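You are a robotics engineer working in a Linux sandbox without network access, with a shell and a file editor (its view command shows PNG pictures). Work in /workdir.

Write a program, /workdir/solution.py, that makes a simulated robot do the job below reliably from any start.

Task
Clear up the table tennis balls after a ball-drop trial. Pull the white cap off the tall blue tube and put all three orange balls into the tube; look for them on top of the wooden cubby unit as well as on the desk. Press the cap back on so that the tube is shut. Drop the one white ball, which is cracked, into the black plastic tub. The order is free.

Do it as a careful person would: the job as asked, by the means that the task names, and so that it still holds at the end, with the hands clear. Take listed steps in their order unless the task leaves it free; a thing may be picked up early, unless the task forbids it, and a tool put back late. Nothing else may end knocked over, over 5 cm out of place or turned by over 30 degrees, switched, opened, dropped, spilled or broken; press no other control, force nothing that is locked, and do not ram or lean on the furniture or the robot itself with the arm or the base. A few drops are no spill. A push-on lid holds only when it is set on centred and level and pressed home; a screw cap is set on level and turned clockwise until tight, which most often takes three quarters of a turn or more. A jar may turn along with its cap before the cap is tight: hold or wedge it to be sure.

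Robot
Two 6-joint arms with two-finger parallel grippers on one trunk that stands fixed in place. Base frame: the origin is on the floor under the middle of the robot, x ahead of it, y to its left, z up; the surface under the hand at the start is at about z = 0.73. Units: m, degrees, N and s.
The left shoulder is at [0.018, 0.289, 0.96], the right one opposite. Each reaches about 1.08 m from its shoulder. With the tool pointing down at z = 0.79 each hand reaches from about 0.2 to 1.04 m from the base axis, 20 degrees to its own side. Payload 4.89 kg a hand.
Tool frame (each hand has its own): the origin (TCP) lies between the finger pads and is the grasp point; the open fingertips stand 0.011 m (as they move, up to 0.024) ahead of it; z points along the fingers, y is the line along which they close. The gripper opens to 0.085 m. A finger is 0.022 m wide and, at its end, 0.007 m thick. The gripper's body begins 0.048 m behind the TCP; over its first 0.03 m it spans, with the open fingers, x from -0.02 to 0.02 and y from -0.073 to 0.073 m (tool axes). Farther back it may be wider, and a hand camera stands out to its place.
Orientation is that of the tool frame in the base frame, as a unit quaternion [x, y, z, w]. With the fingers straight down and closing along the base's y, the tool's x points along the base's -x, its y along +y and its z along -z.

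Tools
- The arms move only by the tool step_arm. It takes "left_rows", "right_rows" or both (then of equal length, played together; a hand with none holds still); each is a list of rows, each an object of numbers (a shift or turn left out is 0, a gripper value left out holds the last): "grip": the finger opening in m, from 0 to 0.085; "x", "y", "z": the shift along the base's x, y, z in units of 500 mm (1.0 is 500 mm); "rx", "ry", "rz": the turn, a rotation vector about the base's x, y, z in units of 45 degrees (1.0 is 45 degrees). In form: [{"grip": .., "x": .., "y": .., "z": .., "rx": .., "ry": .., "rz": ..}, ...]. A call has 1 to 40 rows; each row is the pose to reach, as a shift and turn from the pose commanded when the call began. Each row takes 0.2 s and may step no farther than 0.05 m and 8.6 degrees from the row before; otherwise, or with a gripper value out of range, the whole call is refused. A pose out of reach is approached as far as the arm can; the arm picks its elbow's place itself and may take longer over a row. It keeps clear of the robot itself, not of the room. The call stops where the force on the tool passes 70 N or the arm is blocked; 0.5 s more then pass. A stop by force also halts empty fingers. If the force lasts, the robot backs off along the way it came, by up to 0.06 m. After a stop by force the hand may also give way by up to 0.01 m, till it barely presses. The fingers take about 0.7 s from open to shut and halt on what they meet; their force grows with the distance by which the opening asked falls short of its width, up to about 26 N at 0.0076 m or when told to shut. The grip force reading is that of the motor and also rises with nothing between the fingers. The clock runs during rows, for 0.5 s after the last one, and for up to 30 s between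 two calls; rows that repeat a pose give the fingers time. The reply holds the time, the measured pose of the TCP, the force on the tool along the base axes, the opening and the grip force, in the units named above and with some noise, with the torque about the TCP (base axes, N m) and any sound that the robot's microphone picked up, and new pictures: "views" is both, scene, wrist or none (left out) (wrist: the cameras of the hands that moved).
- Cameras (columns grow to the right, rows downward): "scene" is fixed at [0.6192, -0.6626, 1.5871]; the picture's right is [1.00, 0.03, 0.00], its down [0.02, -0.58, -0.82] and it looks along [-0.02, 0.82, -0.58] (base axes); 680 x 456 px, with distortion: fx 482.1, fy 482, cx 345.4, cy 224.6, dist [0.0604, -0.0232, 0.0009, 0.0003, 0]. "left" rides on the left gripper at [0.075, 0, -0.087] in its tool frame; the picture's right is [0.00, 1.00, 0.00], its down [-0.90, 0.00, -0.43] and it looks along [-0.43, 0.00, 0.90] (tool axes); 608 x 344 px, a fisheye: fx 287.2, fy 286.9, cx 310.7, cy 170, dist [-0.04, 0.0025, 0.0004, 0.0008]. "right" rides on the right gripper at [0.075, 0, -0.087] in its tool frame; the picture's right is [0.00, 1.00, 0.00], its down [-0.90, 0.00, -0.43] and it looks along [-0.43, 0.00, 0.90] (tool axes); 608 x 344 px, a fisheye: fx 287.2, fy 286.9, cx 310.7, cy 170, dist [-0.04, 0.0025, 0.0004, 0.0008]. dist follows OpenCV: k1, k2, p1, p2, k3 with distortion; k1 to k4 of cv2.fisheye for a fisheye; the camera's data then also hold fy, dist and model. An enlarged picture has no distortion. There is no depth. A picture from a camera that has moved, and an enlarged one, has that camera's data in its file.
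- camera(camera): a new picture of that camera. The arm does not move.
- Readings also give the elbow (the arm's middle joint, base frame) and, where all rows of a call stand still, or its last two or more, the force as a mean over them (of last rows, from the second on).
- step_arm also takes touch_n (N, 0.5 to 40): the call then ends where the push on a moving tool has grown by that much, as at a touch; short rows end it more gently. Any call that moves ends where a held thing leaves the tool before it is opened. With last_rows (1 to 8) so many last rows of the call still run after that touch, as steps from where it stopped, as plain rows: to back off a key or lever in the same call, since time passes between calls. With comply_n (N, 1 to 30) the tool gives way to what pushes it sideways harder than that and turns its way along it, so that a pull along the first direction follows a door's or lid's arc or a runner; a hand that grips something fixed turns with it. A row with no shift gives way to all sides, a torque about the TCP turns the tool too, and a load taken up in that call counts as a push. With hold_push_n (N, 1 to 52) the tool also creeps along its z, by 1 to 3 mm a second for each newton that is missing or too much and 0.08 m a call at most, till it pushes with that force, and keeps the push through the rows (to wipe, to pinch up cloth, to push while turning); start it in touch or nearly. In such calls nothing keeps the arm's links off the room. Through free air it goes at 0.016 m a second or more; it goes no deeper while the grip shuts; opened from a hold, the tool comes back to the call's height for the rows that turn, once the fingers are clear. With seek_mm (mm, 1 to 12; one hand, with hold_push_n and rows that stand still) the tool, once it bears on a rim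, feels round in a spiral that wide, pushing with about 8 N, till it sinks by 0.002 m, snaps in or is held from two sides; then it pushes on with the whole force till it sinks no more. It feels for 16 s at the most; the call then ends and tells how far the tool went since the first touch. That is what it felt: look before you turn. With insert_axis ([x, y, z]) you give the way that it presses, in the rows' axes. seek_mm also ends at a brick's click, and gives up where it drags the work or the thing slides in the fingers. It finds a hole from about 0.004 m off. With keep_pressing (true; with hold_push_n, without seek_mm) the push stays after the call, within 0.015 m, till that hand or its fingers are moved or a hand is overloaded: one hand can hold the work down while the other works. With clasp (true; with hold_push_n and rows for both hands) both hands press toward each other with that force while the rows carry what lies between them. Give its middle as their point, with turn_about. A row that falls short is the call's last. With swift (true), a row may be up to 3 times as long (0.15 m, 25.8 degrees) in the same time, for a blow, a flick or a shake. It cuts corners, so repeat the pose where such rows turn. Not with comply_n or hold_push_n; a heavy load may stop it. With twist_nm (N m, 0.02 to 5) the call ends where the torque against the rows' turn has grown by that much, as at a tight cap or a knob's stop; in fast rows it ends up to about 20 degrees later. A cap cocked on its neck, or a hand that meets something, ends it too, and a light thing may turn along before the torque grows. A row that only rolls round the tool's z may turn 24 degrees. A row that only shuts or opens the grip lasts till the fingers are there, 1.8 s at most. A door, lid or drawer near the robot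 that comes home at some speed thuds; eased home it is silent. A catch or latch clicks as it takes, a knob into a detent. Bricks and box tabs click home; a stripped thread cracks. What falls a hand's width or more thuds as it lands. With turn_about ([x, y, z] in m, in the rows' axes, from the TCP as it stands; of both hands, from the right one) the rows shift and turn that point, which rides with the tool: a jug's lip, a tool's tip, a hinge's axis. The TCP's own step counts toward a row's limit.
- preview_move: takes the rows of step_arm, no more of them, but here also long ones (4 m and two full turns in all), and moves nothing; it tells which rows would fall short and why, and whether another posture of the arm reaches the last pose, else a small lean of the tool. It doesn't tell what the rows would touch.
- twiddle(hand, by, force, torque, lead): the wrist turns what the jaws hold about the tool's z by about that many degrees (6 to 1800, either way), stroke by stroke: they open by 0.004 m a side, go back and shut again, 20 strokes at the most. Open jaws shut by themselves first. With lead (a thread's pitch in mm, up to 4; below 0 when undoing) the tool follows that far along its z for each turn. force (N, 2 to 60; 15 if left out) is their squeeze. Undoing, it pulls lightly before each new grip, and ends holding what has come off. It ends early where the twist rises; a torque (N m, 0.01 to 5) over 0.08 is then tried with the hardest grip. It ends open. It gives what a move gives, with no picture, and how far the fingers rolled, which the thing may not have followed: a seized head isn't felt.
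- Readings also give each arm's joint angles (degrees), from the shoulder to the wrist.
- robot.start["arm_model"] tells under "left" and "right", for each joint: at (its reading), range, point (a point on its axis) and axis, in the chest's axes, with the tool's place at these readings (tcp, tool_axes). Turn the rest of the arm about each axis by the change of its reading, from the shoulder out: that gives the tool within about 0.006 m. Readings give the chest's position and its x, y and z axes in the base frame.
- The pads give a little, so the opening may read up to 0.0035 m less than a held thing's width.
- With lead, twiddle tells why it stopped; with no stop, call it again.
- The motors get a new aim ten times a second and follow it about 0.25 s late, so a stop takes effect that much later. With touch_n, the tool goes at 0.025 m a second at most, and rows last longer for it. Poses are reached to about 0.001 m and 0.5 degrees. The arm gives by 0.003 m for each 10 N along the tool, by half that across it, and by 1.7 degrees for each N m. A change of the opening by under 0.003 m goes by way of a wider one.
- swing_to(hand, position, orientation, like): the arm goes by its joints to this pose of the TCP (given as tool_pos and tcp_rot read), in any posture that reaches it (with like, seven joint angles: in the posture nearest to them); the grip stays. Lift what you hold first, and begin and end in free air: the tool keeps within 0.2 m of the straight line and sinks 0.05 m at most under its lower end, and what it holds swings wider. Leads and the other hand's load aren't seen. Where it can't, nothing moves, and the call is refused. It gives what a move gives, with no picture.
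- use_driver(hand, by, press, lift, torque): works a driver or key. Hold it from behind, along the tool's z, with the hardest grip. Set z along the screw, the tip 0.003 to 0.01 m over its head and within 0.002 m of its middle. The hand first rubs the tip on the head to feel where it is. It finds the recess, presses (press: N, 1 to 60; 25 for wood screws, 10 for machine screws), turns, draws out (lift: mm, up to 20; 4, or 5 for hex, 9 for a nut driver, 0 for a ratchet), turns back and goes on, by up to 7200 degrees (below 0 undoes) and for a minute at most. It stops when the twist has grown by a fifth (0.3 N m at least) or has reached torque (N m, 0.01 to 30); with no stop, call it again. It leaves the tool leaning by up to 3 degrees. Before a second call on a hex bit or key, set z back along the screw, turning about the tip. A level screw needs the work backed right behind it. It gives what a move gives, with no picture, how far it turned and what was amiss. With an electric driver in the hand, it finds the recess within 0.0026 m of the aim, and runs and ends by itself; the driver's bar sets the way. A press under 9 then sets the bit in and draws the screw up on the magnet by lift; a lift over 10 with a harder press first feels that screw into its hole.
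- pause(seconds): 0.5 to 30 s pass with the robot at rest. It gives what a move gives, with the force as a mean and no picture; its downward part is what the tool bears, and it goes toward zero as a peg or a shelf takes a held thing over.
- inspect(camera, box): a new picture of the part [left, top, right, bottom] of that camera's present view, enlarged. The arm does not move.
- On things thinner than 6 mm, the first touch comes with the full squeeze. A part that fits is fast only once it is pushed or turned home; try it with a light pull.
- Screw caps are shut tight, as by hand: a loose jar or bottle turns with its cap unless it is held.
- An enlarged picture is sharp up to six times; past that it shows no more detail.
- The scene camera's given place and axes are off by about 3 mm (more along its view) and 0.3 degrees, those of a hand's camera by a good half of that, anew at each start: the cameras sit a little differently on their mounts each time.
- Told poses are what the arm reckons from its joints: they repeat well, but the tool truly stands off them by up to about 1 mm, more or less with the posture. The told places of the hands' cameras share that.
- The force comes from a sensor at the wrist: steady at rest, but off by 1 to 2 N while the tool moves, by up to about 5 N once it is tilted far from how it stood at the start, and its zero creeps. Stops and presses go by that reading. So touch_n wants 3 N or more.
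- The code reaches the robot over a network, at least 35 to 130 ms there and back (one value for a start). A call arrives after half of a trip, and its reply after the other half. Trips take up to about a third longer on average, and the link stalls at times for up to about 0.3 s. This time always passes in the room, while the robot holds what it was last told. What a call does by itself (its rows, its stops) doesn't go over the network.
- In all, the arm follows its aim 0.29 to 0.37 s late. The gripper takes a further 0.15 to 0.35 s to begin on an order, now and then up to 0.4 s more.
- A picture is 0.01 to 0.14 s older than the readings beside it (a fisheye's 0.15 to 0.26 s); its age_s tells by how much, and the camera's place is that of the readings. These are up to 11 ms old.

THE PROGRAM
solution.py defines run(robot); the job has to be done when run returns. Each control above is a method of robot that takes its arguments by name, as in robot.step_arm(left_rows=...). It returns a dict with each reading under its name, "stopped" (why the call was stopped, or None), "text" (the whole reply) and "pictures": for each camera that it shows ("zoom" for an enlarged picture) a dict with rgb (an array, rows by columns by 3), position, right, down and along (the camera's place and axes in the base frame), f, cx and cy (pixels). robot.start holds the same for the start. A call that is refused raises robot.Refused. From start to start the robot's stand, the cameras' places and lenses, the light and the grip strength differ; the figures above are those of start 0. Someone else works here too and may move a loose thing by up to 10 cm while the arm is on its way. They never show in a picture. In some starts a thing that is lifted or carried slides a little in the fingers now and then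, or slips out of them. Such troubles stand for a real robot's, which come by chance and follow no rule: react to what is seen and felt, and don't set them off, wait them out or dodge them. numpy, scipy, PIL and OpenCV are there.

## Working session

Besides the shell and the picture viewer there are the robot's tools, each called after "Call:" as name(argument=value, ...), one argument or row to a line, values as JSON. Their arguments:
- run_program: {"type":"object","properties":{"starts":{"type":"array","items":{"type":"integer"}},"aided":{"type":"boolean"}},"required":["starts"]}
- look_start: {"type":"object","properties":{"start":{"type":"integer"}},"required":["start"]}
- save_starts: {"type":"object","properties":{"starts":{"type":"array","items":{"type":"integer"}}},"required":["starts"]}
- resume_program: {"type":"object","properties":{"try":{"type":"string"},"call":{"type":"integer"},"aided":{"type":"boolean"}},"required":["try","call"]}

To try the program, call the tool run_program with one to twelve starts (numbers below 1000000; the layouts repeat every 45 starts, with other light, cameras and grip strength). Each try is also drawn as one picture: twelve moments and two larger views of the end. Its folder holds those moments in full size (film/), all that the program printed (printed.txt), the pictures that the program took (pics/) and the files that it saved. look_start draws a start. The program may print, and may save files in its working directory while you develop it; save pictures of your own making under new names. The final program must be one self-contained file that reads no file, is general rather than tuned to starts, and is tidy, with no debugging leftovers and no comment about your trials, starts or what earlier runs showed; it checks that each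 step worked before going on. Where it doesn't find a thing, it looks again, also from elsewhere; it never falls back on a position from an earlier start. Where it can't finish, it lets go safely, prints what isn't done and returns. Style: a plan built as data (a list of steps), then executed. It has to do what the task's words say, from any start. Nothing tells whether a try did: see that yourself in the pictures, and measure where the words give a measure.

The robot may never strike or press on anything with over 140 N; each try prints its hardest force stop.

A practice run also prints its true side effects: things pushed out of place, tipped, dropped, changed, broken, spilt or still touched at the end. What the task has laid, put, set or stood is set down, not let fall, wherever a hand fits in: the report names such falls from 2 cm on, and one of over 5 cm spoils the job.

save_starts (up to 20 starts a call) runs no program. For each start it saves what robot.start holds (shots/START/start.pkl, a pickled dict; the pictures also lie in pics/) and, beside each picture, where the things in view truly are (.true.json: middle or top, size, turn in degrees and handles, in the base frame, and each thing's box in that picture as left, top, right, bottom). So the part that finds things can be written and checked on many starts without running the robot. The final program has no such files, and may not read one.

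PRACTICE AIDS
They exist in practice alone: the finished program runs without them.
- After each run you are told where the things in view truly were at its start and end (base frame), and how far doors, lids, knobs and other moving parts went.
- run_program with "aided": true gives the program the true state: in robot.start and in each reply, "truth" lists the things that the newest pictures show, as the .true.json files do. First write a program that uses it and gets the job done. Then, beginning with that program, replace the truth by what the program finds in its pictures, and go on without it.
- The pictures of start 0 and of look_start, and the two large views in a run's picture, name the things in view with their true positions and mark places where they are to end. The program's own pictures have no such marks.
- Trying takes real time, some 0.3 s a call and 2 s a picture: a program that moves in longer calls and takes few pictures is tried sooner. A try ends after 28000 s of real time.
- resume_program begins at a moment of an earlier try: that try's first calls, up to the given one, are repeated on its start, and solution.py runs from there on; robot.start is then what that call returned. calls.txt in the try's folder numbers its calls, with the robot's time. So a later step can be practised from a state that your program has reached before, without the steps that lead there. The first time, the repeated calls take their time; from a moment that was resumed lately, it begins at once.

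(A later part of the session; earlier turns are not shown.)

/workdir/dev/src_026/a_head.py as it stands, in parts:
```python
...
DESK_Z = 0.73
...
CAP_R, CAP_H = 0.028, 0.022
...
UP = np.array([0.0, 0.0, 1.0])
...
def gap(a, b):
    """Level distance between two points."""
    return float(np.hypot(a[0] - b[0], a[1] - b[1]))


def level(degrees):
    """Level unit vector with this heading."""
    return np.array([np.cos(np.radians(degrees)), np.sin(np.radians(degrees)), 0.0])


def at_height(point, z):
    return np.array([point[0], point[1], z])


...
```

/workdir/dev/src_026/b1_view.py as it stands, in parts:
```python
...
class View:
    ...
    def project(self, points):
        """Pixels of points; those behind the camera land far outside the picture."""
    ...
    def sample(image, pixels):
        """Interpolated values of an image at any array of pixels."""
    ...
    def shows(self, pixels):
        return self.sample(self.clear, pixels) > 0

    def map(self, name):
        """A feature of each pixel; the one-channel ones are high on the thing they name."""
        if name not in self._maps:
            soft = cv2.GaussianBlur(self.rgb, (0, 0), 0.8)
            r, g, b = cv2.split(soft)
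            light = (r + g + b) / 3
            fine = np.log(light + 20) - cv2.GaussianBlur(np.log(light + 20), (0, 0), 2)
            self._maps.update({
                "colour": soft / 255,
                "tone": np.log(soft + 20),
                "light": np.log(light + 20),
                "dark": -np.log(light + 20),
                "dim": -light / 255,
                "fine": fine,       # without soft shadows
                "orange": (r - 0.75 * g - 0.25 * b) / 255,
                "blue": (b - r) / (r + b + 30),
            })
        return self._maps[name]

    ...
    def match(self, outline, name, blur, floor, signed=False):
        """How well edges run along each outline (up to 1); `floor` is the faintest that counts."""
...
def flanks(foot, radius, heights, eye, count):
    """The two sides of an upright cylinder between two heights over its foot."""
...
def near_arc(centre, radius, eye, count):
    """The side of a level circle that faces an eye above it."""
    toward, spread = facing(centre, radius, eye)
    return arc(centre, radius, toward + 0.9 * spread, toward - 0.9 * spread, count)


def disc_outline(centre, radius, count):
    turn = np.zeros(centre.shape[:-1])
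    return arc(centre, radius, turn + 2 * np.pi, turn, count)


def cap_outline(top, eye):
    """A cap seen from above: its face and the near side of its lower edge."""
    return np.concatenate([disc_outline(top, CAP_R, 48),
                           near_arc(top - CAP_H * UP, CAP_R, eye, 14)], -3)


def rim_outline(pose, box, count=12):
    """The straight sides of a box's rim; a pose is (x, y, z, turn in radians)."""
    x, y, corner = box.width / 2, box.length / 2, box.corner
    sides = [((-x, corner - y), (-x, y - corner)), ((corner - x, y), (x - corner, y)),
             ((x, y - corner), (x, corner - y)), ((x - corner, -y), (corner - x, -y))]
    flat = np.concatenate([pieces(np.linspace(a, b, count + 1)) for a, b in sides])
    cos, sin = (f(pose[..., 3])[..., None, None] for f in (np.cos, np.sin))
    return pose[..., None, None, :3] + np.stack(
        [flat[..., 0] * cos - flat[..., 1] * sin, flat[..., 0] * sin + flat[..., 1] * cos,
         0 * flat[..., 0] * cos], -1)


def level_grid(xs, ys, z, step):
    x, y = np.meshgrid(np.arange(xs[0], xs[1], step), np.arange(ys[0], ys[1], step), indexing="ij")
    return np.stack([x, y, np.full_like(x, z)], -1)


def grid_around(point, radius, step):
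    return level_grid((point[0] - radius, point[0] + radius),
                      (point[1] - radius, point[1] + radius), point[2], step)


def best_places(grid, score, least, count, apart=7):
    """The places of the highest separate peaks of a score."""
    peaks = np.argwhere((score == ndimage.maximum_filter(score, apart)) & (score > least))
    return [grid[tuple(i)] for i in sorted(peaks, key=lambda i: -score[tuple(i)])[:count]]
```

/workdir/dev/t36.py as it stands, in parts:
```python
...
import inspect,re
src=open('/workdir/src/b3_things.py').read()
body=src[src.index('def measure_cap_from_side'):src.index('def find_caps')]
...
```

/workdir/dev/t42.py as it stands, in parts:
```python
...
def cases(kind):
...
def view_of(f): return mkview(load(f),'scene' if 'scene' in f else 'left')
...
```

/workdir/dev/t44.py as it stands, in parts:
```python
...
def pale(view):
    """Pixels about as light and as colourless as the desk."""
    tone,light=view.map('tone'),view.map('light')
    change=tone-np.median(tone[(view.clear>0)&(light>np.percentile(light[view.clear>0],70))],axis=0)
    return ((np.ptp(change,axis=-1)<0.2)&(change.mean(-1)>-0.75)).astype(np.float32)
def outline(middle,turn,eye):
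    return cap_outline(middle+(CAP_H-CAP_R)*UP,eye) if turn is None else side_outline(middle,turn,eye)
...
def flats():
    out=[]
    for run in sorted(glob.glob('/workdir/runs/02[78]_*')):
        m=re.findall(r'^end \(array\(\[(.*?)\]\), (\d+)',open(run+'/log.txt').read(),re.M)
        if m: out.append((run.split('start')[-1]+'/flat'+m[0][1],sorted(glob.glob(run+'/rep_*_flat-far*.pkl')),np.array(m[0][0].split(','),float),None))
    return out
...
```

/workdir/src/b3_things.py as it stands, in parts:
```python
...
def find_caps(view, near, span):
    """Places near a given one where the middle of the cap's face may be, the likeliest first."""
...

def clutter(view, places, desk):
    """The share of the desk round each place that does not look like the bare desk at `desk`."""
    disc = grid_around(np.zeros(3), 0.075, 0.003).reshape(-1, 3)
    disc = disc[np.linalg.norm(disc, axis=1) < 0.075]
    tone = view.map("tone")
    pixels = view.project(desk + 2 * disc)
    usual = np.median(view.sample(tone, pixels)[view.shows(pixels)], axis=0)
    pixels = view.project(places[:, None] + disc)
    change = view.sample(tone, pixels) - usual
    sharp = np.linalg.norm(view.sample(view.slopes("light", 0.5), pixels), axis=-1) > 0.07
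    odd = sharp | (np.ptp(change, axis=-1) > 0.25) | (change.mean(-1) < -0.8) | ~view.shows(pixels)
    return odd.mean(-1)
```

View /workdir/dev/m1.png

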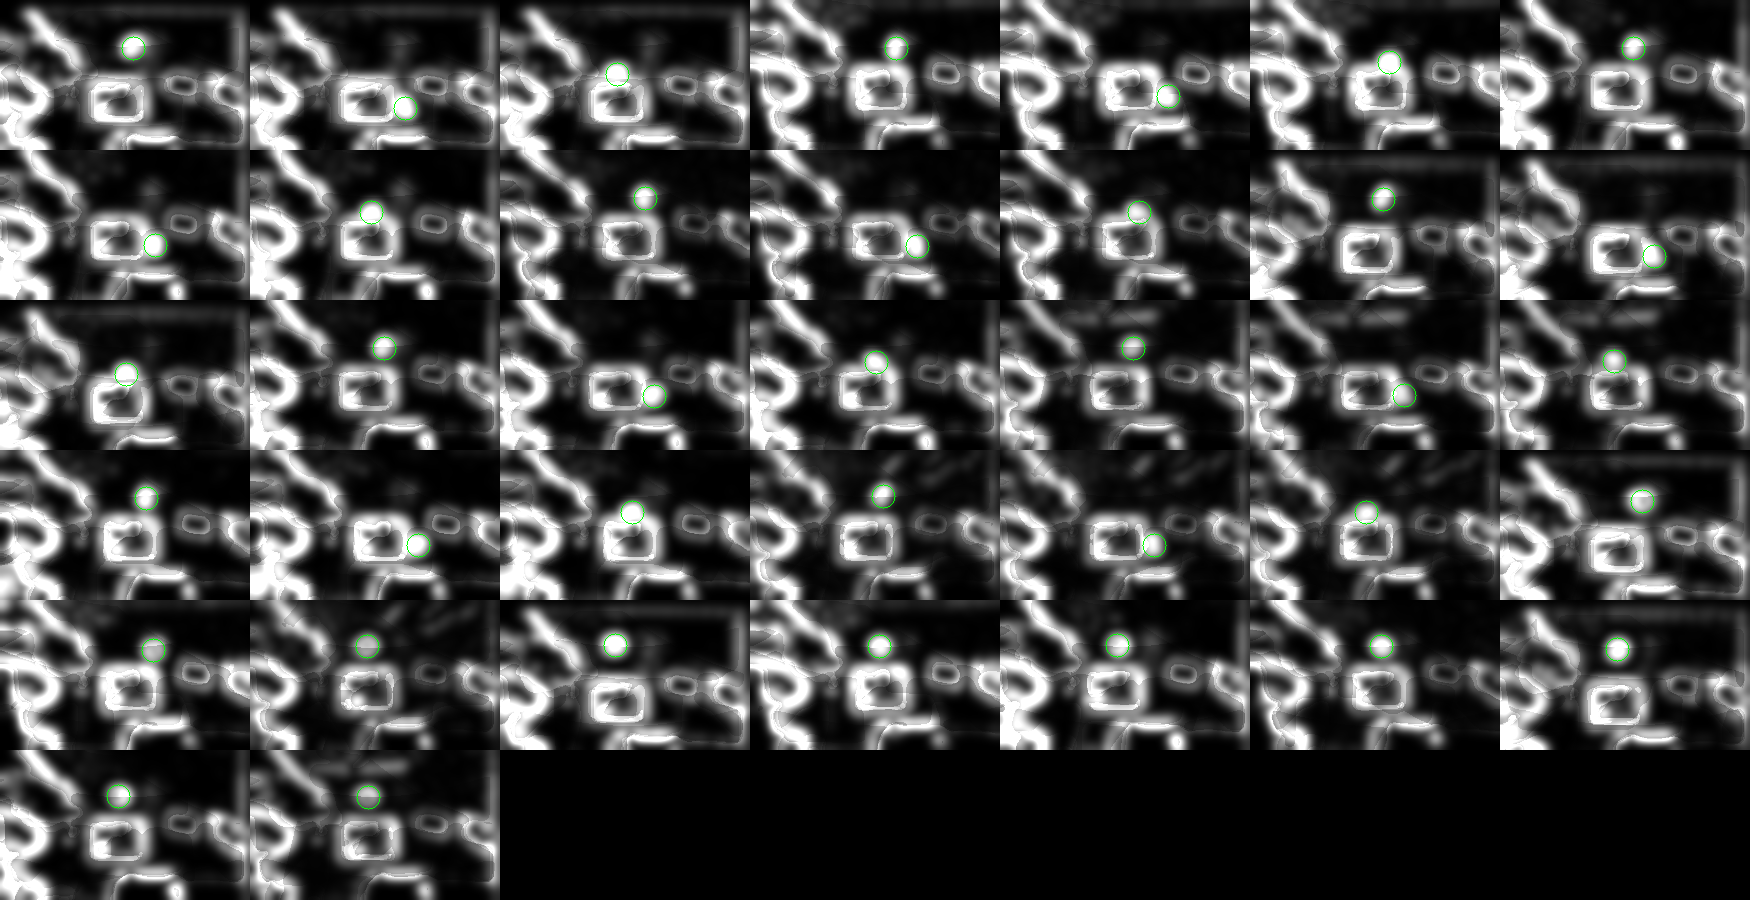

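```bash
cd /workdir && cat > dev/t46.py <<'E'
import sys; _a=sys.argv; sys.argv=['','far','x']
exec(open('/workdir/dev/t44.py').read()); sys.argv=_a
def specks(views,grid,step):
    marks=seen=0
    for v in views:
        p=cv2.erode(pale(v)*v.clear,np.ones((5,5)))
        f=np.abs(v.map('fine'))
        e=np.clip(f/np.median(f[p>0])-3,0,4)*p
        px=v.project(grid)
        marks=marks+np.sqrt(ndimage.gaussian_filter(v.sample(cv2.GaussianBlur(e,(0,0),1),px),0.014/step)); seen=seen+ndimage.gaussian_filter(v.shows(px)*1.0,0.014/step)
    marks=marks/np.maximum(seen,min(len(views),2.5))
    d=np.hypot(*np.mgrid[-14:15,-14:15])*step
    return marks-ndimage.percentile_filter(marks,60,footprint=np.abs(d-0.048)<step/2)
def best_pose(views,place):
    dist=min(np.linalg.norm(place-v.origin)/v.focal[0] for v in views)
    grid=grid_around(at_height(place,DESK_Z+CAP_R+0.001),0.02,1.2*dist).reshape(-1,3)
    turns=[None,*np.radians(np.arange(0,180,10))]
    vs=[v for v in views if v.shows(v.project(place[None]))[0]]
    if not vs: return 0,place,None
    S=np.array([sum(v.match(outline(grid,t,v.origin),'fine',0.7,0.002) for v in vs) for t in turns])/max(len(vs),min(len(views),2.5))
    i,j=np.unravel_index(S.argmax(),S.shape)
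    return S.max(),grid[j],turns[i]
def one(case):
    name,fs,c,h=case; views=[view_of(f) for f in fs]; t=time.time()
    if MODE=='far': views=[views[i] for i in IDX]
    z=DESK_Z+0.02; step=0.004
    grid=level_grid((0.25,0.85),(-0.4,0.6),z,step) if MODE=='far' else grid_around(at_height(views[0].hand[0],z),0.16,step)
    s=specks(views,grid,step)
    r=best_places(np.concatenate([grid,s[...,None]],-1),s,0.15,6,apart=9)
    out=[]
    for x in r:
        sc,p,tn=best_pose(views,x[:3])
        out.append('**%.2f/%.2f e%.0f %s**'%(x[3],sc,1000*gap(p,c),'flat' if tn is None else 'dh%.0f'%((np.degrees(tn-(h or 0))+90)%180-90)) if gap(x,c)<0.035 else '%.2f/%.2f(%.2f %.2f)'%(x[3],sc,x[0],x[1]))
    return '%-13s %.1fs '%(name,time.time()-t)+' '.join(out)
MODE=sys.argv[1]; IDX=eval(sys.argv[2]) if len(sys.argv)>2 else range(6)
with Pool(2) as p:
    for r in p.imap(one,cases(MODE)+(flats() if MODE=='far' else [])): print(r,flush=True)
E
timeout 280 python3 dev/t46.py far; timeout 280 python3 dev/t46.py near | cut -c1-110
```

```text
0/0           3.0s **0.97/0.50 e4 dh2** 0.92/0.45(0.85 -0.24) 0.79/0.20(0.64 -0.23) 0.77/0.23(0.79 0.24) 0.63/0.23(0.57 0.46) 0.59/0.24(0.50 -0.10)
0/2           3.2s 0.91/0.48(0.85 -0.24) 0.79/0.20(0.64 -0.23) 0.71/0.24(0.79 0.25) 0.65/0.23(0.57 0.46) 0.61/0.28(0.58 0.06) 0.60/0.16(0.39 -0.21)
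0/3           3.0s 0.87/0.49(0.85 -0.24) 0.80/0.21(0.64 -0.23) 0.74/0.24(0.79 0.24) **0.71/0.46 e4 dh3** 0.65/0.20(0.57 0.46) 0.62/0.14(0.39 -0.22)
1/0           3.1s **1.14/0.36 e3 dh7** 0.77/0.37(0.81 -0.19) 0.75/0.24(0.43 -0.06) 0.73/0.28(0.59 -0.19) 0.70/0.33(0.63 -0.20) 0.69/0.32(0.54 0.20)
1/2           3.3s 0.75/0.36(0.81 -0.19) 0.73/0.24(0.59 -0.19) 0.72/0.31(0.41 -0.07) 0.72/0.29(0.54 0.20) 0.71/0.25(0.43 -0.06) 0.68/0.33(0.63 -0.20)
1/3           3.2s **0.77/0.57 e2 dh0** 0.74/0.29(0.41 -0.07) 0.74/0.38(0.80 -0.19) 0.73/0.24(0.58 -0.19) 0.69/0.30(0.63 -0.20) 0.66/0.27(0.53 0.51)
101055/0      2.7s **0.99/0.39 e2 dh2** 0.90/0.28(0.53 0.46) 0.78/0.27(0.58 -0.24) 0.69/0.42(0.81 -0.24) 0.66/0.23(0.40 -0.12) 0.64/0.26(0.37 -0.18)
101055/2      3.1s 0.92/0.29(0.52 0.47) 0.79/0.28(0.58 -0.24) 0.71/0.44(0.81 -0.24) 0.71/0.31(0.63 -0.24) 0.65/0.23(0.74 0.24) **0.65/0.47 e3 dh2**
101055/3      2.8s 0.95/0.27(0.52 0.47) **0.82/0.49 e5 dh-4** 0.77/0.26(0.57 -0.24) 0.69/0.37(0.81 -0.23) 0.67/0.25(0.40 -0.13) 0.66/0.24(0.37 -0.18)
247/0         2.7s **0.94/0.50 e2 dh-3** 0.79/0.28(0.52 0.51) 0.77/0.21(0.59 -0.19) 0.75/0.31(0.25 -0.28) 0.74/0.32(0.25 -0.30) 0.68/0.26(0.43 -0.07)
247/2         2.8s 0.77/0.22(0.59 -0.19) 0.76/0.29(0.52 0.51) 0.75/0.29(0.25 -0.28) 0.74/0.21(0.61 -0.19) 0.69/0.20(0.43 -0.07) 0.68/0.28(0.39 -0.10)
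247/3         2.7s 0.77/0.26(0.57 -0.20) 0.77/0.26(0.52 0.51) 0.76/0.30(0.25 -0.28) 0.73/0.33(0.25 -0.30) 0.68/0.23(0.43 -0.07) 0.65/0.25(0.65 -0.24)
3/0           3.6s **1.01/0.36 e6 dh-8** 1.00/0.45(0.85 -0.25) **0.97/0.40 e1 dh2** 0.70/0.20(0.64 -0.24) 0.65/0.20(0.57 0.46) 0.63/0.19(0.58 0.05)
3/2           3.6s 0.97/0.46(0.85 -0.24) 0.68/0.21(0.57 0.46) 0.68/0.19(0.63 -0.24) 0.66/0.15(0.58 0.05) 0.60/0.20(0.79 0.25) **0.56/0.32 e15 dh-32**
3/3           3.6s 0.97/0.44(0.85 -0.25) 0.70/0.22(0.63 -0.24) 0.68/0.19(0.57 0.46) **0.67/0.52 e6 dh5** 0.59/0.19(0.79 0.26) 0.54/0.14(0.56 0.27)
55550/0       3.4s 0.88/0.26(0.53 0.46) **0.85/0.49 e3 dh-8** **0.84/0.52 e2 dh2** 0.81/0.23(0.58 -0.24) 0.71/0.34(0.55 0.16) 0.68/0.47(0.80 -0.24)
55550/2       3.3s 0.89/0.26(0.53 0.46) 0.79/0.24(0.58 -0.24) 0.71/0.43(0.80 -0.24) 0.70/0.35(0.55 0.16) 0.66/0.21(0.74 0.25) 0.64/0.30(0.65 -0.27)
55550/3       3.4s 0.89/0.26(0.53 0.46) 0.80/0.23(0.58 -0.24) 0.69/0.23(0.74 0.24) 0.68/0.43(0.80 -0.24) **0.68/0.60 e1 dh3** 0.67/0.31(0.65 -0.27)
6651/0        2.9s 0.75/0.37(0.55 0.16) 0.70/0.35(0.57 -0.24) **0.66/0.43 e8 flat** 0.62/0.34(0.63 -0.26) 0.61/0.20(0.53 0.46) 0.56/0.23(0.40 -0.13)
6651/2        3.3s 0.73/0.24(0.57 -0.24) 0.66/0.30(0.55 0.16) 0.61/0.31(0.65 -0.28) 0.60/0.19(0.53 0.46) 0.57/0.22(0.74 0.25) 0.56/0.23(0.40 -0.13)
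6651/3        3.3s **0.73/0.44 e1 dh4** 0.72/0.24(0.57 -0.24) 0.71/0.36(0.55 0.16) 0.62/0.32(0.65 -0.28) 0.61/0.25(0.53 0.46) 0.58/0.18(0.74 0.23)
7/0           3.3s **1.01/0.47 e3 dh-3** 0.82/0.22(0.59 -0.19) 0.74/0.43(0.81 -0.19) 0.73/0.24(0.53 0.51) 0.72/0.23(0.53 0.09) 0.68/0.25(0.51 -0.34)
7/2           3.5s 0.83/0.22(0.59 -0.19) 0.74/0.42(0.81 -0.19) 0.73/0.26(0.53 0.52) 0.72/0.23(0.53 0.09) **0.70/0.45 e5 dh6** 0.69/0.27(0.65 -0.21)
7/3           3.5s 0.83/0.19(0.59 -0.19) **0.76/0.57 e4 dh1** 0.75/0.44(0.81 -0.19) 0.74/0.25(0.53 0.51) 0.68/0.28(0.44 -0.07) 0.67/0.36(0.55 0.20)
2/0           3.4s **1.01/0.37 e5 dh2** 0.80/0.25(0.58 -0.24) 0.70/0.49(0.80 -0.24) 0.67/0.28(0.53 0.04) 0.67/0.35(0.65 -0.27) 0.65/0.27(0.53 0.46)
2/2           3.4s 0.76/0.26(0.58 -0.24) 0.71/0.43(0.81 -0.24) 0.70/0.31(0.63 -0.24) 0.68/0.30(0.65 -0.27) 0.65/0.23(0.53 0.46) 0.62/0.28(0.53 0.04)
2/3           3.3s 0.78/0.23(0.58 -0.24) 0.73/0.52(0.81 -0.24) 0.69/0.26(0.53 0.46) 0.67/0.30(0.64 -0.26) **0.61/0.47 e2 dh-7** 0.60/0.26(0.51 -0.32)
0/flat180     3.0s 0.90/0.46(0.85 -0.24) 0.79/0.20(0.64 -0.23) 0.72/0.23(0.79 0.25) **0.70/0.53 e9 flat** 0.62/0.13(0.39 -0.20) 0.62/0.24(0.58 0.06)
1/flat180     3.4s 0.77/0.29(0.54 0.20) 0.75/0.35(0.80 -0.19) 0.74/0.30(0.41 -0.08) 0.73/0.23(0.59 -0.19) 0.70/0.28(0.63 -0.20) 0.68/0.29(0.53 0.51)
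2/flat180     3.3s 0.76/0.19(0.58 -0.24) 0.70/0.47(0.80 -0.24) 0.69/0.32(0.62 -0.24) 0.69/0.24(0.53 0.46) 0.67/0.36(0.65 -0.27) 0.65/0.43(0.67 0.02)
0/flat0       3.3s **1.02/0.76 e5 flat** 0.91/0.50(0.85 -0.24) 0.80/0.28(0.64 -0.24) 0.72/0.23(0.79 0.24) 0.62/0.21(0.57 0.46) 0.61/0.57(0.70 0.02)
1/flat0       3.3s **0.91/0.75 e3 flat** 0.80/0.28(0.54 0.20) 0.74/0.38(0.80 -0.19) 0.73/0.25(0.59 -0.19) 0.72/0.31(0.41 -0.07) 0.70/0.32(0.63 -0.20)
101055/flat180 3.0s 0.95/0.27(0.53 0.46) 0.77/0.25(0.58 -0.24) **0.76/0.67 e8 flat** 0.73/0.33(0.54 0.15) 0.70/0.43(0.81 -0.24) 0.68/0.24(0.40 -0.12)
247/flat0     2.8s **0.85/0.72 e3 flat** 0.76/0.24(0.59 -0.19) 0.75/0.31(0.25 -0.28) 0.75/0.31(0.53 0.51) 0.74/0.32(0.25 -0.30) 0.68/0.23(0.43 -0.07)
3/flat0       3.4s 1.00/0.48(0.85 -0.25) **0.88/0.80 e2 flat** 0.69/0.25(0.63 -0.24) 0.68/0.20(0.57 0.46) 0.62/0.22(0.79 0.25) 0.59/0.18(0.58 0.05)
55550/flat180 3.3s 0.89/0.26(0.53 0.46) **0.87/0.62 e7 flat** 0.79/0.27(0.58 -0.24) 0.75/0.33(0.55 0.16) 0.70/0.25(0.74 0.24) 0.68/0.44(0.80 -0.24)
6651/flat180  3.0s 0.72/0.34(0.55 0.17) 0.71/0.33(0.57 -0.24) 0.61/0.28(0.53 0.46) **0.61/0.74 e3 flat** 0.61/0.32(0.63 -0.25) 0.57/0.24(0.40 -0.13)
0/0           1.7s **0.94/0.55 e3 dh2** 0.62/0.41(0.58 0.15) 0.54/0.38(0.55 0.28) 0.52/0.23(0.41 0.25) 0.32/0.
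0/1           1.6s 1.08/0.38(0.57 0.15) **0.90/0.55 e3 dh2** 0.65/0.25(0.57 0.05) 0.54/0.40(0.56 0.27) 0.51/0.
0/2           1.8s **0.70/0.47 e2 dh-1** 0.67/0.47(0.58 0.28) 0.59/0.35(0.78 0.26) 0.53/0.37(0.70 0.17) 0.52/0
0/3           1.7s 0.61/0.66(0.70 0.01) **0.57/0.65 e5 dh3** **0.56/0.62 e1 dh3** 0.47/0.38(0.59 0.14) 0.47/0.
0/4           1.7s 0.61/0.28(0.79 0.23) 0.56/0.65(0.71 0.01) **0.53/0.75 e2 dh-3** **0.52/0.76 e2 dh-3** **0.4
0/5           1.7s **0.81/0.52 e2 dh-4** **0.79/0.45 e3 dh-4** 0.67/0.30(0.42 0.20) 0.55/0.31(0.59 -0.02) 0.35
1/0           1.6s **1.03/0.55 e4 dh-3** 0.67/0.60(0.64 0.07) 0.58/0.41(0.54 0.20) 0.49/0.29(0.53 0.10) 0.47/0
1/1           1.8s **0.97/0.53 e3 dh-7** **0.77/0.61 e4 dh-7** 0.55/0.46(0.56 0.21) 0.52/0.32(0.49 0.34) 0.47/
1/2           1.8s **0.64/0.55 e4 dh1** 0.61/0.33(0.74 0.33) 0.61/0.30(0.74 0.27) 0.55/0.58(0.53 0.33) 0.48/0.
1/3           1.9s **0.76/0.63 e1 dh0** 0.58/0.37(0.54 0.20) 0.50/0.37(0.53 0.11) 0.49/0.40(0.57 0.02) 0.40/0.
1/4           1.8s 0.61/0.27(0.75 0.28) 0.53/0.61(0.66 0.05) **0.48/0.76 e4 dh2** 0.46/0.44(0.58 0.23) **0.41/
1/5           1.5s **0.86/0.44 e8 dh-5** 0.73/0.34(0.50 0.34) 0.62/0.50(0.24 0.15) 0.47/0.36(0.24 0.02) 0.43/0
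101055/0      1.7s **0.87/0.58 e5 dh2** 0.60/0.37(0.55 0.16) 0.53/0.45(0.60 0.17) 0.42/0.24(0.53 0.05) 0.42/0.
101055/1      1.5s **0.92/0.60 e4 dh-2** 0.71/0.30(0.45 -0.10) 0.60/0.37(0.54 -0.02) 0.38/0.37(0.54 0.17) 0.35
101055/2      1.8s 0.67/0.30(0.74 0.28) **0.67/0.61 e5 dh2** 0.59/0.72(0.53 0.28) 0.58/0.28(0.74 0.22) 0.47/0.
101055/3      1.8s **0.65/0.68 e3 dh-4** 0.59/0.44(0.54 0.15) 0.53/0.62(0.65 0.01) 0.39/0.33(0.47 -0.08) 0.35/
101055/4      1.5s 0.84/0.63(0.80 0.30) 0.70/0.62(0.66 0.02) 0.59/0.27(0.74 0.22) **0.53/0.75 e6 dh1** 0.49/0.
101055/5      1.5s **0.98/0.62 e4 dh2** 0.95/0.45(0.44 -0.12) 0.56/0.39(0.25 0.05) 0.46/0.25(0.25 -0.11) 0.44/
247/0         1.7s **0.95/0.47 e13 dh-3** 0.51/0.58(0.24 0.13) 0.36/0.57(0.56 0.20) 0.33/0.36(0.24 0.00) 0.32/
247/1         1.7s **0.57/0.61 e7 dh-1** **0.53/0.60 e2 dh-1** 0.53/0.44(0.55 0.21) 0.51/0.38(0.50 0.33) 0.42/
247/2         1.8s 0.56/0.43(0.51 0.33) 0.51/0.31(0.58 0.43) 0.48/0.31(0.73 0.32) 0.48/0.38(0.66 0.22) 0.47/0.
247/3         1.6s **0.85/0.67 e1 dh3** 0.48/0.31(0.61 0.01) 0.43/0.41(0.54 0.03) 0.41/0.60(0.49 -0.05) 0.41/0
247/4         1.7s 0.60/0.32(0.74 0.33) **0.56/0.69 e4 dh-4** 0.56/0.32(0.74 0.29) 0.49/0.72(0.57 0.33) 0.40/0
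247/5         1.7s **0.91/0.62 e1 dh-3** **0.89/0.61 e2 dh-3** 0.51/0.34(0.48 -0.03) 0.49/0.49(0.53 0.03) 0.38
3/0           1.7s **0.94/0.64 e1 dh2** 0.90/0.41(0.58 0.27) 0.57/0.48(0.60 0.16) 0.38/0.29(0.57 0.04) 0.32/0.
3/1           1.6s 1.05/0.43(0.47 -0.11) **0.90/0.52 e3 dh3** **0.82/0.52 e3 dh3** 0.59/0.29(0.56 0.02) 0.59/0
3/2           1.8s 0.72/0.62(0.80 0.28) 0.50/0.32(0.80 0.17) 0.48/0.43(0.68 0.17) 0.47/0.49(0.58 0.27) 0.46/0.
3/3           1.7s 0.71/0.46(0.56 0.28) **0.69/0.70 e1 dh-5** 0.61/0.59(0.70 0.01) 0.59/0.49(0.60 0.28) 0.58/0
3/4           1.7s 0.56/0.66(0.71 0.02) 0.50/0.31(0.79 0.25) 0.43/0.43(0.63 0.18) **0.42/0.77 e1 dh-4** 0.34/0
3/5           1.6s **0.78/0.49 e10 dh-12** **0.63/0.57 e1 dh-2** 0.55/0.56(0.53 -0.09) 0.42/0.35(0.59 -0.03) 0
55550/0       1.4s **0.78/0.41 e5 dh-8** 0.66/0.45(0.55 0.16) 0.56/0.37(0.51 0.28) 0.46/0.28(0.52 0.05) 0.41/0
55550/1       1.7s 0.84/0.37(0.53 -0.01) **0.83/0.61 e2 dh-1** 0.70/0.34(0.53 0.15) 0.45/0.23(0.38 0.20) 0.33/
55550/2       1.7s **0.72/0.62 e3 dh1** 0.70/0.44(0.57 0.17) 0.57/0.27(0.74 0.23) 0.48/0.48(0.53 0.02) 0.43/0.
55550/3       1.7s **0.70/0.72 e1 dh3** 0.62/0.49(0.59 0.17) 0.48/0.35(0.53 -0.02) 0.37/0.22(0.43 0.19) 0.36/0
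55550/4       1.8s **0.52/0.73 e2 dh0** 0.52/0.35(0.74 0.28) 0.50/0.33(0.54 -0.04) 0.45/0.30(0.75 0.21) 0.44/0
55550/5       1.8s 0.70/0.54(0.62 0.17) **0.70/0.52 e5 dh1** 0.67/0.38(0.55 0.16) 0.46/0.28(0.53 0.04) 0.46/0.
6651/0        1.8s **0.68/0.54 e11 dh2** 0.54/0.33(0.50 0.28) 0.49/0.52(0.23 0.15) 0.48/0.44(0.55 0.16) 0.34/0
6651/1        1.7s 0.67/0.45(0.55 0.16) **0.57/0.44 e5 dh-5** 0.51/0.42(0.53 0.04) 0.51/0.45(0.63 0.17) 0.45/0
6651/2        2.1s 0.59/0.43(0.58 0.17) **0.50/0.54 e1 dh1** 0.47/0.60(0.57 0.29) 0.42/0.47(0.53 0.03) 0.40/0.
6651/3        1.7s 0.80/0.32(0.61 0.17) **0.71/0.60 e5 dh-6** 0.53/0.57(0.66 0.02) 0.42/0.48(0.53 -0.11) 0.40/
6651/4        1.9s 0.39/0.49(0.60 0.18) 0.38/0.58(0.67 0.02) **0.37/0.72 e1 dh-4** 0.37/0.32(0.55 -0.04) 0.28/
6651/5        1.7s 0.61/0.44(0.55 0.15) **0.61/0.38 e2 dh-6** **0.51/0.31 e35 dh-6** 0.48/0.53(0.62 0.17) 0.44
7/0           1.8s **0.89/0.49 e8 dh-3** 0.66/0.42(0.55 0.21) 0.59/0.43(0.60 0.22) 0.56/0.40(0.51 0.33) 0.55/0
7/1           1.7s **0.94/0.60 e4 dh-7** 0.92/0.57(0.44 -0.09) 0.45/0.51(0.54 -0.08) 0.42/0.35(0.54 0.02) 0.41
7/2           2.0s **0.69/0.61 e2 dh-4** 0.67/0.33(0.75 0.32) 0.64/0.41(0.57 0.22) 0.63/0.25(0.75 0.26) 0.47/0
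7/3           1.9s 0.93/0.47(0.52 0.33) 0.80/0.53(0.55 0.33) **0.77/0.74 e6 dh1** 0.69/0.39(0.54 0.20) 0.61/0.
7/4           1.7s 0.68/0.52(0.54 0.17) 0.60/0.57(0.66 0.06) 0.53/0.57(0.54 0.32) 0.46/0.30(0.76 0.14) 0.44/0.
7/5           1.8s **0.98/0.54 e4 dh-3** 0.63/0.51(0.47 -0.05) 0.55/0.19(0.39 -0.03) 0.39/0.37(0.54 0.18) 0.38
2/0           1.6s **1.00/0.52 e5 dh2** 0.51/0.39(0.54 0.14) 0.50/0.32(0.53 0.04) 0.50/0.53(0.61 0.17) 0.42/0.
2/1           1.8s **0.75/0.35 e14 dh19** 0.56/0.26(0.45 -0.11) 0.49/0.33(0.54 -0.03) 0.42/0.36(0.54 0.17) 0.2
2/2           2.1s 0.57/0.42(0.56 0.17) 0.55/0.38(0.74 0.26) 0.51/0.41(0.55 0.27) **0.45/0.55 e1 dh1** 0.39/0.
2/3           1.8s **0.60/0.59 e2 dh3** 0.39/0.61(0.53 -0.14) 0.39/0.42(0.54 0.14) 0.38/0.58(0.65 0.00) 0.30/0
2/4           2.0s **0.66/0.71 e3 dh1** 0.49/0.48(0.67 0.02) 0.35/0.38(0.61 0.18) 0.34/0.33(0.74 0.24) 0.26/0.
2/5           1.8s **0.60/0.43 e10 dh-1** 0.54/0.33(0.61 -0.03) 0.52/0.64(0.49 -0.09) 0.51/0.30(0.53 0.04) 0.5
```

```bash
cd /workdir && python3 - <<'E'
p='src/b1_view.py'; s=open(p).read()
s=s.replace('''def rim_outline(pose, box, count=12):''','''def cap_on_side_outline(middle, heading, eye):
    """A cap that stands on its side like a wheel, its axis along a heading."""
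    frame = np.array([UP, level(heading - 90), level(heading)])
    middle, eye = middle @ frame.T, frame @ eye
    half = np.sign(eye[2] - middle[..., 2:]) * CAP_H / 2 * UP
    return np.concatenate([disc_outline(middle + half, CAP_R, 24), near_arc(middle - half, CAP_R, eye, 12),
                           flanks(middle, CAP_R, (-0.009, 0.009), eye, 5)], -3) @ frame


def rim_outline(pose, box, count=12):''')
s=s.replace('''            fine = np.log(light + 20) - cv2.GaussianBlur(np.log(light + 20), (0, 0), 2)
''','''            fine = np.log(light + 20) - cv2.GaussianBlur(np.log(light + 20), (0, 0), 2)
            lit = (self.clear > 0) & (light >= np.percentile(light[self.clear > 0], 70))
            tint = np.log(soft + 20) - np.log(np.median(soft[lit], axis=0) + 20)
''')
s=s.replace('''                "orange": (r''','''                "pale": np.float32((np.ptp(tint, axis=-1) < 0.2) & (tint.mean(-1) > -0.75)),
                "orange": (r''')
open(p,'w').write(s)
p='src/b3_things.py'; s=open(p).read()
s=s.replace('''def clutter(view, places, desk):''','''def pale_specks(views, xs, ys, count):
    """Places on a part of the desk where something small and pale shows, the clearest first."""
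    step, marks, seen = 0.004, 0, 0
    grid = level_grid(xs, ys, DESK_Z + CAP_H, step)
    for view in views:
        pale, detail = cv2.erode(view.map("pale") * view.clear, np.ones((5, 5))), np.abs(view.map("fine"))
        edges = cv2.GaussianBlur(np.clip(detail / np.median(detail[pale > 0]) - 3, 0, 4) * pale, (0, 0), 1)
        pixels = view.project(grid)
        marks = marks + np.sqrt(ndimage.gaussian_filter(view.sample(edges, pixels), CAP_R / 2 / step))
        seen = seen + ndimage.gaussian_filter(1.0 * view.shows(pixels), CAP_R / 2 / step)
    marks = marks / np.maximum(seen, min(len(views), 2.5))
    ring = np.abs(np.hypot(*np.mgrid[-12:13, -12:13]) - 12) < 0.5
    return best_places(grid, marks - ndimage.percentile_filter(marks, 60, footprint=ring), 0.15, count, 9)


def match_fallen_cap(views, near, headings):
    """The best match to a cap near a place, as (score, middle, heading).

    The cap stands on its side with its axis along one of some headings, or lies flat for None.
    """
    pixel = min(np.linalg.norm(near - view.origin) / view.focal[0] for view in views)
    grid = grid_around(at_height(near, DESK_Z + CAP_R + 0.001), 0.02, max(1.2 * pixel, 0.0012)).reshape(-1, 3)
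    showing = [view for view in views if view.shows(view.project(near))]
    scores = np.zeros((len(headings), len(grid)))
    for view in showing:
        for score, heading in zip(scores, headings):
            outlines = (cap_outline(grid + (CAP_H - CAP_R) * UP, view.origin) if heading is None
                        else cap_on_side_outline(grid, heading, view.origin))
            inside = view.project(0.7 * outlines[:, :, 0] + 0.3 * grid[:, None])
            score += (view.match(outlines, "fine", 0.7, 0.002)
                      * view.sample(view.map("pale"), inside).mean(-1) ** 2)
    turn, place = np.unravel_index(scores.argmax(), scores.shape)
    return scores.max() / max(len(showing), min(len(views), 2.5)), grid[place], headings[turn]


def find_fallen_cap(views, xs, ys):
    """Where the cap may have come to rest, as (middle, heading), the likeliest first."""
    matches = sorted((match_fallen_cap(views, speck, [None, *range(0, 180, 10)])
                      for speck in pale_specks(views, xs, ys, 6 + 2 * len(views))), key=lambda match: -match[0])
    return [match for i, match in enumerate(matches)
            if match[0] > 0.2 and all(gap(match[1], other[1]) > 0.04 for other in matches[:i])]


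def clutter(view, places, desk):''')
open(p,'w').write(s)
E
cat > dev/t47.py <<'E'
import sys; _a=sys.argv; sys.argv=['','far','x']
exec(open('/workdir/dev/t44.py').read()); sys.argv=_a
def one(case):
    name,fs,c,h=case; views=[view_of(f) for f in fs]; t=time.time(); p=views[0].hand[0]
    if MODE=='far': r=find_fallen_cap(views,(0.25,0.9),(-0.45,0.6))
    elif MODE=='near': r=find_fallen_cap(views,p[0]+np.array([-.15,.15]),p[1]+np.array([-.15,.15]))
    else: r=[match_fallen_cap(views,c+[0.005,-0.004,0],np.degrees(h)+7+np.arange(-24,25,4))]
    flat='' if MODE=='far' else ' FLAT '+str([round(1000*gap(f,c)) for f in find_caps(views[0],at_height(p,DESK_Z+CAP_H),0.13 if MODE=='near' else 0.02)])
    return '%-13s %.1fs '%(name,time.time()-t)+' '.join('**%.2f e%.0f %s**'%(sc,1000*gap(x,c),'flat' if tn is None else 'dh%.0f'%((tn-np.degrees(h or 0)+90)%180-90)) if gap(x,c)<0.035 else '%.2f(%.2f %.2f)'%(sc,x[0],x[1]) for sc,x,tn in r[:3])+flat
MODE=sys.argv[1]
with Pool(2) as p:
    for r in p.imap(one,cases(MODE)+(flats() if MODE=='far' else [])): print(r,flush=True)
E
timeout 560 python3 dev/t47.py far
```

```text
0/0           10.2s **0.50 e2 dh-8** 0.42(0.87 -0.25) 0.32(0.69 0.01)
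0/2           10.5s **0.51 e5 dh-1** 0.38(0.86 -0.25) 0.33(0.70 0.01)
0/3           10.8s **0.46 e4 dh3** 0.36(0.69 0.01) 0.29(0.69 -0.25)
1/0           11.5s 0.47(0.69 -0.47) **0.36 e3 dh7** 0.34(0.81 -0.21)
1/2           11.5s 0.50(0.69 -0.47) **0.42 e3 dh1** 0.35(0.82 -0.21)
1/3           11.6s **0.54 e4 dh-10** 0.48(0.69 -0.46) 0.33(0.26 -0.40)
101055/0      10.4s 0.41(0.65 0.00) **0.38 e6 dh-18** 0.36(0.81 -0.26)
101055/2      10.0s **0.48 e3 dh2** 0.42(0.65 0.00) 0.37(0.50 -0.45)
101055/3      10.4s **0.49 e5 dh-4** 0.41(0.65 0.01) 0.36(0.81 -0.26)
247/0         8.9s **0.50 e2 dh-3** 0.41(0.68 -0.47) 0.32(0.56 0.19)
247/2         9.5s 0.36(0.69 -0.47) 0.32(0.49 -0.44) 0.29(0.63 0.54)
247/3         8.8s **0.47 e5 dh3** 0.40(0.68 -0.47) 0.30(0.49 -0.46)
3/0           11.4s 0.37(0.86 -0.26) **0.36 e6 dh-8** 0.33(0.70 0.01)
3/2           11.5s 0.45(0.86 -0.26) **0.31 e11 dh-22** 0.27(0.30 -0.25)
3/3           11.8s **0.52 e6 dh5** 0.42(0.86 -0.26) 0.31(0.70 0.01)
55550/0       10.9s **0.44 e6 dh-18** 0.35(0.65 0.00) 0.31(0.83 -0.25)
55550/2       10.8s **0.58 e3 dh1** 0.38(0.50 -0.47) 0.38(0.65 0.00)
55550/3       10.9s **0.61 e1 dh3** 0.36(0.65 0.00) 0.34(0.56 0.14)
6651/0        9.8s **0.44 e8 flat** 0.36(0.56 0.15) 0.35(0.66 -0.27)
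6651/2        9.7s 0.34(0.49 -0.45) 0.33(0.63 -0.29) 0.30(0.56 0.15)
6651/3        9.7s **0.44 e1 dh4** 0.35(0.56 0.15) 0.33(0.50 -0.45)
7/0           10.1s 0.49(0.69 -0.47) **0.47 e2 dh-3** 0.43(0.65 0.05)
7/2           10.6s 0.54(0.69 -0.47) 0.44(0.65 0.05) **0.43 e5 dh6**
7/3           10.1s **0.57 e4 dh1** 0.52(0.69 -0.46) 0.42(0.65 0.05)
2/0           11.0s **0.38 e5 dh2** 0.37(0.65 0.01) 0.34(0.82 -0.25)
2/2           10.8s **0.52 e1 dh1** 0.38(0.82 -0.25) 0.34(0.50 -0.46)
2/3           10.7s **0.48 e2 dh-7** 0.47(0.82 -0.26) 0.33(0.50 -0.46)
0/flat180     10.2s **0.38 e12 flat** 0.35(0.86 -0.25) 0.32(0.70 0.01)
1/flat180     10.6s 0.49(0.69 -0.47) 0.35(0.26 -0.40) 0.34(0.82 -0.21)
2/flat180     10.9s 0.38(0.66 0.02) 0.35(0.66 -0.27) 0.34(0.82 -0.25)
0/flat0       9.3s **0.76 e3 flat** 0.39(0.87 -0.25) 0.32(0.70 0.02)
1/flat0       10.3s **0.75 e3 flat** 0.51(0.69 -0.47) 0.33(0.81 -0.21)
101055/flat180 10.0s **0.59 e10 flat** 0.45(0.64 -0.02) 0.34(0.81 -0.26)
247/flat0     9.1s **0.72 e4 flat** 0.40(0.68 -0.47) 0.33(0.49 -0.45)
3/flat0       11.3s **0.72 e1 flat** 0.41(0.86 -0.26) 0.35(0.71 -0.00)
55550/flat180 10.2s **0.58 e7 flat** 0.44(0.65 -0.00) 0.35(0.82 -0.25)
6651/flat180  9.9s **0.74 e3 flat** 0.43(0.65 0.03) 0.36(0.66 -0.29)
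```

```bash
cd /workdir && timeout 400 python3 dev/t47.py near; timeout 170 python3 dev/t47.py close | awk '{printf "%s %s %s %s %s | ",$1,$3,$4,$5,$7}'
```

```text
0/0           3.8s **0.55 e3 dh2** 0.23(0.57 0.25) 0.23(0.42 0.25) FLAT []
0/1           3.9s **0.52 e4 dh2** 0.28(0.31 0.08) 0.25(0.31 -0.02) FLAT [17]
0/2           4.1s 0.55(0.58 0.06) **0.46 e2 dh-1** 0.40(0.68 0.18) FLAT []
0/3           3.9s **0.63 e1 dh3** 0.36(0.60 0.13) 0.36(0.70 0.01) FLAT [161]
0/4           3.8s **0.70 e5 dh-3** 0.42(0.66 0.18) 0.31(0.57 -0.00) FLAT [118]
0/5           4.1s **0.50 e2 dh-4** 0.32(0.60 0.18) 0.28(0.42 0.20) FLAT []
1/0           3.6s **0.59 e3 dh-3** 0.44(0.63 0.24) 0.41(0.56 0.18) FLAT []
1/1           3.6s **0.60 e4 dh-7** 0.47(0.57 0.19) 0.28(0.26 0.14) FLAT []
1/2           4.4s **0.50 e6 dh-9** 0.49(0.52 0.33) 0.47(0.59 0.37) FLAT []
1/3           4.1s **0.65 e1 dh0** 0.39(0.65 0.05) 0.36(0.56 0.18) FLAT [182]
1/4           4.1s **0.76 e3 dh2** 0.44(0.53 0.12) 0.35(0.65 0.06) FLAT [107]
1/5           3.0s 0.48(0.57 0.19) **0.45 e9 dh-5** 0.27(0.51 0.01) FLAT []
101055/0      3.7s **0.54 e6 dh2** 0.45(0.59 0.19) 0.24(0.52 -0.02) FLAT [7]
101055/1      3.4s **0.57 e5 dh-2** 0.27(0.46 -0.11) 0.21(0.39 0.17) FLAT []
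101055/2      3.7s **0.63 e5 dh2** 0.54(0.52 0.28) 0.51(0.58 0.31) FLAT []
101055/3      3.7s **0.66 e3 dh-4** 0.45(0.54 -0.11) 0.42(0.55 0.13) FLAT [167, 177]
101055/4      3.8s **0.74 e3 dh1** 0.57(0.60 0.16) 0.43(0.52 0.01) FLAT [49, 90, 100]
101055/5      3.6s **0.62 e15 dh2** 0.50(0.52 -0.09) 0.46(0.56 0.13) FLAT []
247/0         2.5s **0.45 e13 dh-3** 0.43(0.56 0.19) 0.30(0.39 0.24) FLAT []
247/1         3.3s **0.68 e4 dh-1** 0.38(0.56 0.20) 0.33(0.56 0.32) FLAT []
247/2         4.2s **0.46 e2 dh2** 0.40(0.59 0.39) 0.36(0.51 0.31) FLAT []
247/3         3.6s **0.72 e4 dh3** 0.38(0.60 0.23) 0.32(0.53 0.22) FLAT []
247/4         4.0s **0.65 e1 dh-4** 0.51(0.60 0.23) 0.36(0.51 0.01) FLAT [115, 104, 97, 54]
247/5         3.5s **0.61 e1 dh-3** 0.42(0.55 0.23) 0.34(0.25 0.13) FLAT []
3/0           3.1s **0.64 e1 dh2** 0.39(0.61 0.16) 0.34(0.58 0.24) FLAT []
3/1           4.0s **0.58 e3 dh3** 0.34(0.31 -0.08) 0.32(0.31 -0.02) FLAT []
3/2           4.2s **0.44 e5 dh-2** 0.43(0.69 0.17) 0.40(0.64 0.34) FLAT []
3/3           3.5s **0.67 e0 dh-5** 0.55(0.67 0.15) 0.55(0.62 0.16) FLAT [185]
3/4           4.0s **0.75 e2 dh6** 0.45(0.65 0.18) 0.39(0.58 0.06) FLAT [14]
3/5           3.6s **0.57 e2 dh-2** 0.50(0.62 0.13) 0.31(0.56 -0.06) FLAT []
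55550/0       2.7s **0.45 e4 dh-8** 0.44(0.57 0.16) 0.25(0.61 0.32) FLAT [13]
55550/1       2.7s **0.60 e2 dh-1** 0.28(0.25 0.12) 0.23(0.51 -0.01) FLAT []
55550/2       3.9s **0.61 e4 dh1** 0.55(0.59 0.30) 0.43(0.52 0.03) FLAT [122]
55550/3       3.1s **0.70 e1 dh-7** 0.48(0.59 0.15) 0.26(0.54 -0.03) FLAT []
55550/4       4.1s **0.74 e1 dh0** 0.50(0.61 0.18) 0.40(0.53 0.05) FLAT [113, 119]
55550/5       3.2s 0.54(0.62 0.15) **0.52 e1 dh1** 0.44(0.58 0.15) FLAT []
6651/0        2.3s **0.53 e7 dh2** 0.34(0.56 0.18) 0.27(0.50 0.05) FLAT []
6651/1        3.7s **0.48 e3 dh-5** 0.47(0.61 0.16) 0.43(0.57 0.16) FLAT []
6651/2        3.8s 0.50(0.59 0.30) **0.46 e3 dh1** 0.44(0.52 0.04) FLAT []
6651/3        3.4s **0.60 e4 dh-6** 0.49(0.54 -0.12) 0.43(0.63 0.01) FLAT []
6651/4        3.8s **0.66 e0 dh6** 0.46(0.60 0.18) 0.33(0.67 0.18) FLAT [99, 101, 102]
6651/5        3.2s 0.55(0.62 0.16) **0.45 e2 dh-6** 0.42(0.56 0.15) FLAT [167]
7/0           2.9s **0.68 e1 dh-3** 0.44(0.62 0.20) 0.43(0.57 0.21) FLAT []
7/1           3.5s **0.64 e0 dh3** 0.43(0.54 -0.07) 0.23(0.55 0.03) FLAT []
7/2           4.1s **0.60 e1 dh-4** 0.53(0.59 0.37) 0.41(0.58 0.21) FLAT [118]
7/3           3.7s **0.68 e7 dh1** 0.50(0.61 0.20) 0.40(0.56 0.20) FLAT [172, 174]
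7/4           3.7s 0.52(0.63 0.21) 0.49(0.55 0.18) **0.45 e7 dh-1** FLAT [79, 72]
7/5           3.3s **0.55 e16 dh7** 0.35(0.55 0.17) 0.24(0.52 0.01) FLAT []
2/0           3.4s **0.52 e2 dh2** 0.51(0.61 0.18) 0.40(0.56 0.18) FLAT []
2/1           3.3s **0.37 e21 dh-21** 0.35(0.52 -0.08) 0.33(0.26 0.06) FLAT []
2/2           4.3s **0.56 e1 dh1** 0.51(0.59 0.33) 0.37(0.57 0.26) FLAT []
2/3           4.0s **0.62 e1 dh3** 0.54(0.54 -0.11) 0.39(0.54 0.13) FLAT [159]
2/4           3.8s **0.77 e1 dh1** 0.41(0.60 0.18) 0.41(0.52 -0.00) FLAT [86]
2/5           3.5s **0.48 e5 dh-1** 0.48(0.61 0.18) 0.32(0.51 0.06) FLAT []
0/0 **0.68 e2 dh3** [] | 0/1 **0.62 e4 dh-1** [] | 0/2 **0.62 e1 dh-1** [] | 0/3 **0.67 e3 dh3** [3] | 0/4 **0.43 e2 dh-1** [] | 0/5 **0.58 e2 dh-1** [] | 1/0 **0.51 e4 dh3** [] | 1/1 **0.74 e2 dh-1** [] | 1/2 **0.71 e3 dh-1** [] | 1/3 **0.78 e2 dh-1** [] | 1/4 **0.42 e3 dh3** [] | 1/5 **0.55 e2 dh-1** [] | 101055/0 **0.54 e4 dh-5** [] | 101055/1 **0.50 e4 dh3** [] | 101055/2 **0.67 e5 dh-1** [] | 101055/3 **0.75 e6 dh3** [] | 101055/4 **0.62 e2 dh3** [] | 101055/5 **0.79 e4 dh3** [] | 247/0 **0.67 e2 dh3** [] | 247/1 **0.56 e2 dh3** [] | 247/2 **0.64 e3 dh-1** [] | 247/3 **0.69 e3 dh3** [] | 247/4 **0.57 e3 dh-1** [] | 247/5 **0.62 e4 dh3** [6] | 3/0 **0.67 e1 dh-1** [] | 3/1 **0.53 e2 dh3** [] | 3/2 **0.76 e1 dh3** [] | 3/3 **0.70 e2 dh-1** [] | 3/4 **0.68 e2 dh-1** [] | 3/5 **0.60 e3 dh-1** [] | 55550/0 **0.67 e2 dh3** [] | 55550/1 **0.64 e1 dh-1** [] | 55550/2 **0.62 e1 dh7** [] | 55550/3 **0.68 e1 dh-1** [] | 55550/4 **0.62 e5 dh3** [] | 55550/5 **0.66 e2 dh-1** [] | 6651/0 **0.44 e1 dh-1** [] | 6651/1 **0.73 e2 dh3** [] | 6651/2 **0.59 e1 dh-1** [] | 6651/3 **0.61 e2 dh-5** [] | 6651/4 **0.66 e2 dh-1** [] | 6651/5 **0.66 e2 dh-1** [] | 7/0 **0.65 e2 dh-5**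 [] | 7/1 **0.72 e2 dh-5** [] | 7/2 **0.68 e2 dh-1** [] | 7/3 **0.72 e2 dh-1** [] | 7/4 **0.68 e2 dh3** [] | 7/5 **0.66 e1 dh-1** [] | 2/0 **0.68 e1 dh-1** [] | 2/1 **0.61 e1 dh7** [] | 2/2 **0.44 e1 dh-1** [] | 2/3 **0.71 e3 dh-1** [] | 2/4 **0.51 e4 dh-1** [] | 2/5 **0.63 e2 dh-1** [] | 
```

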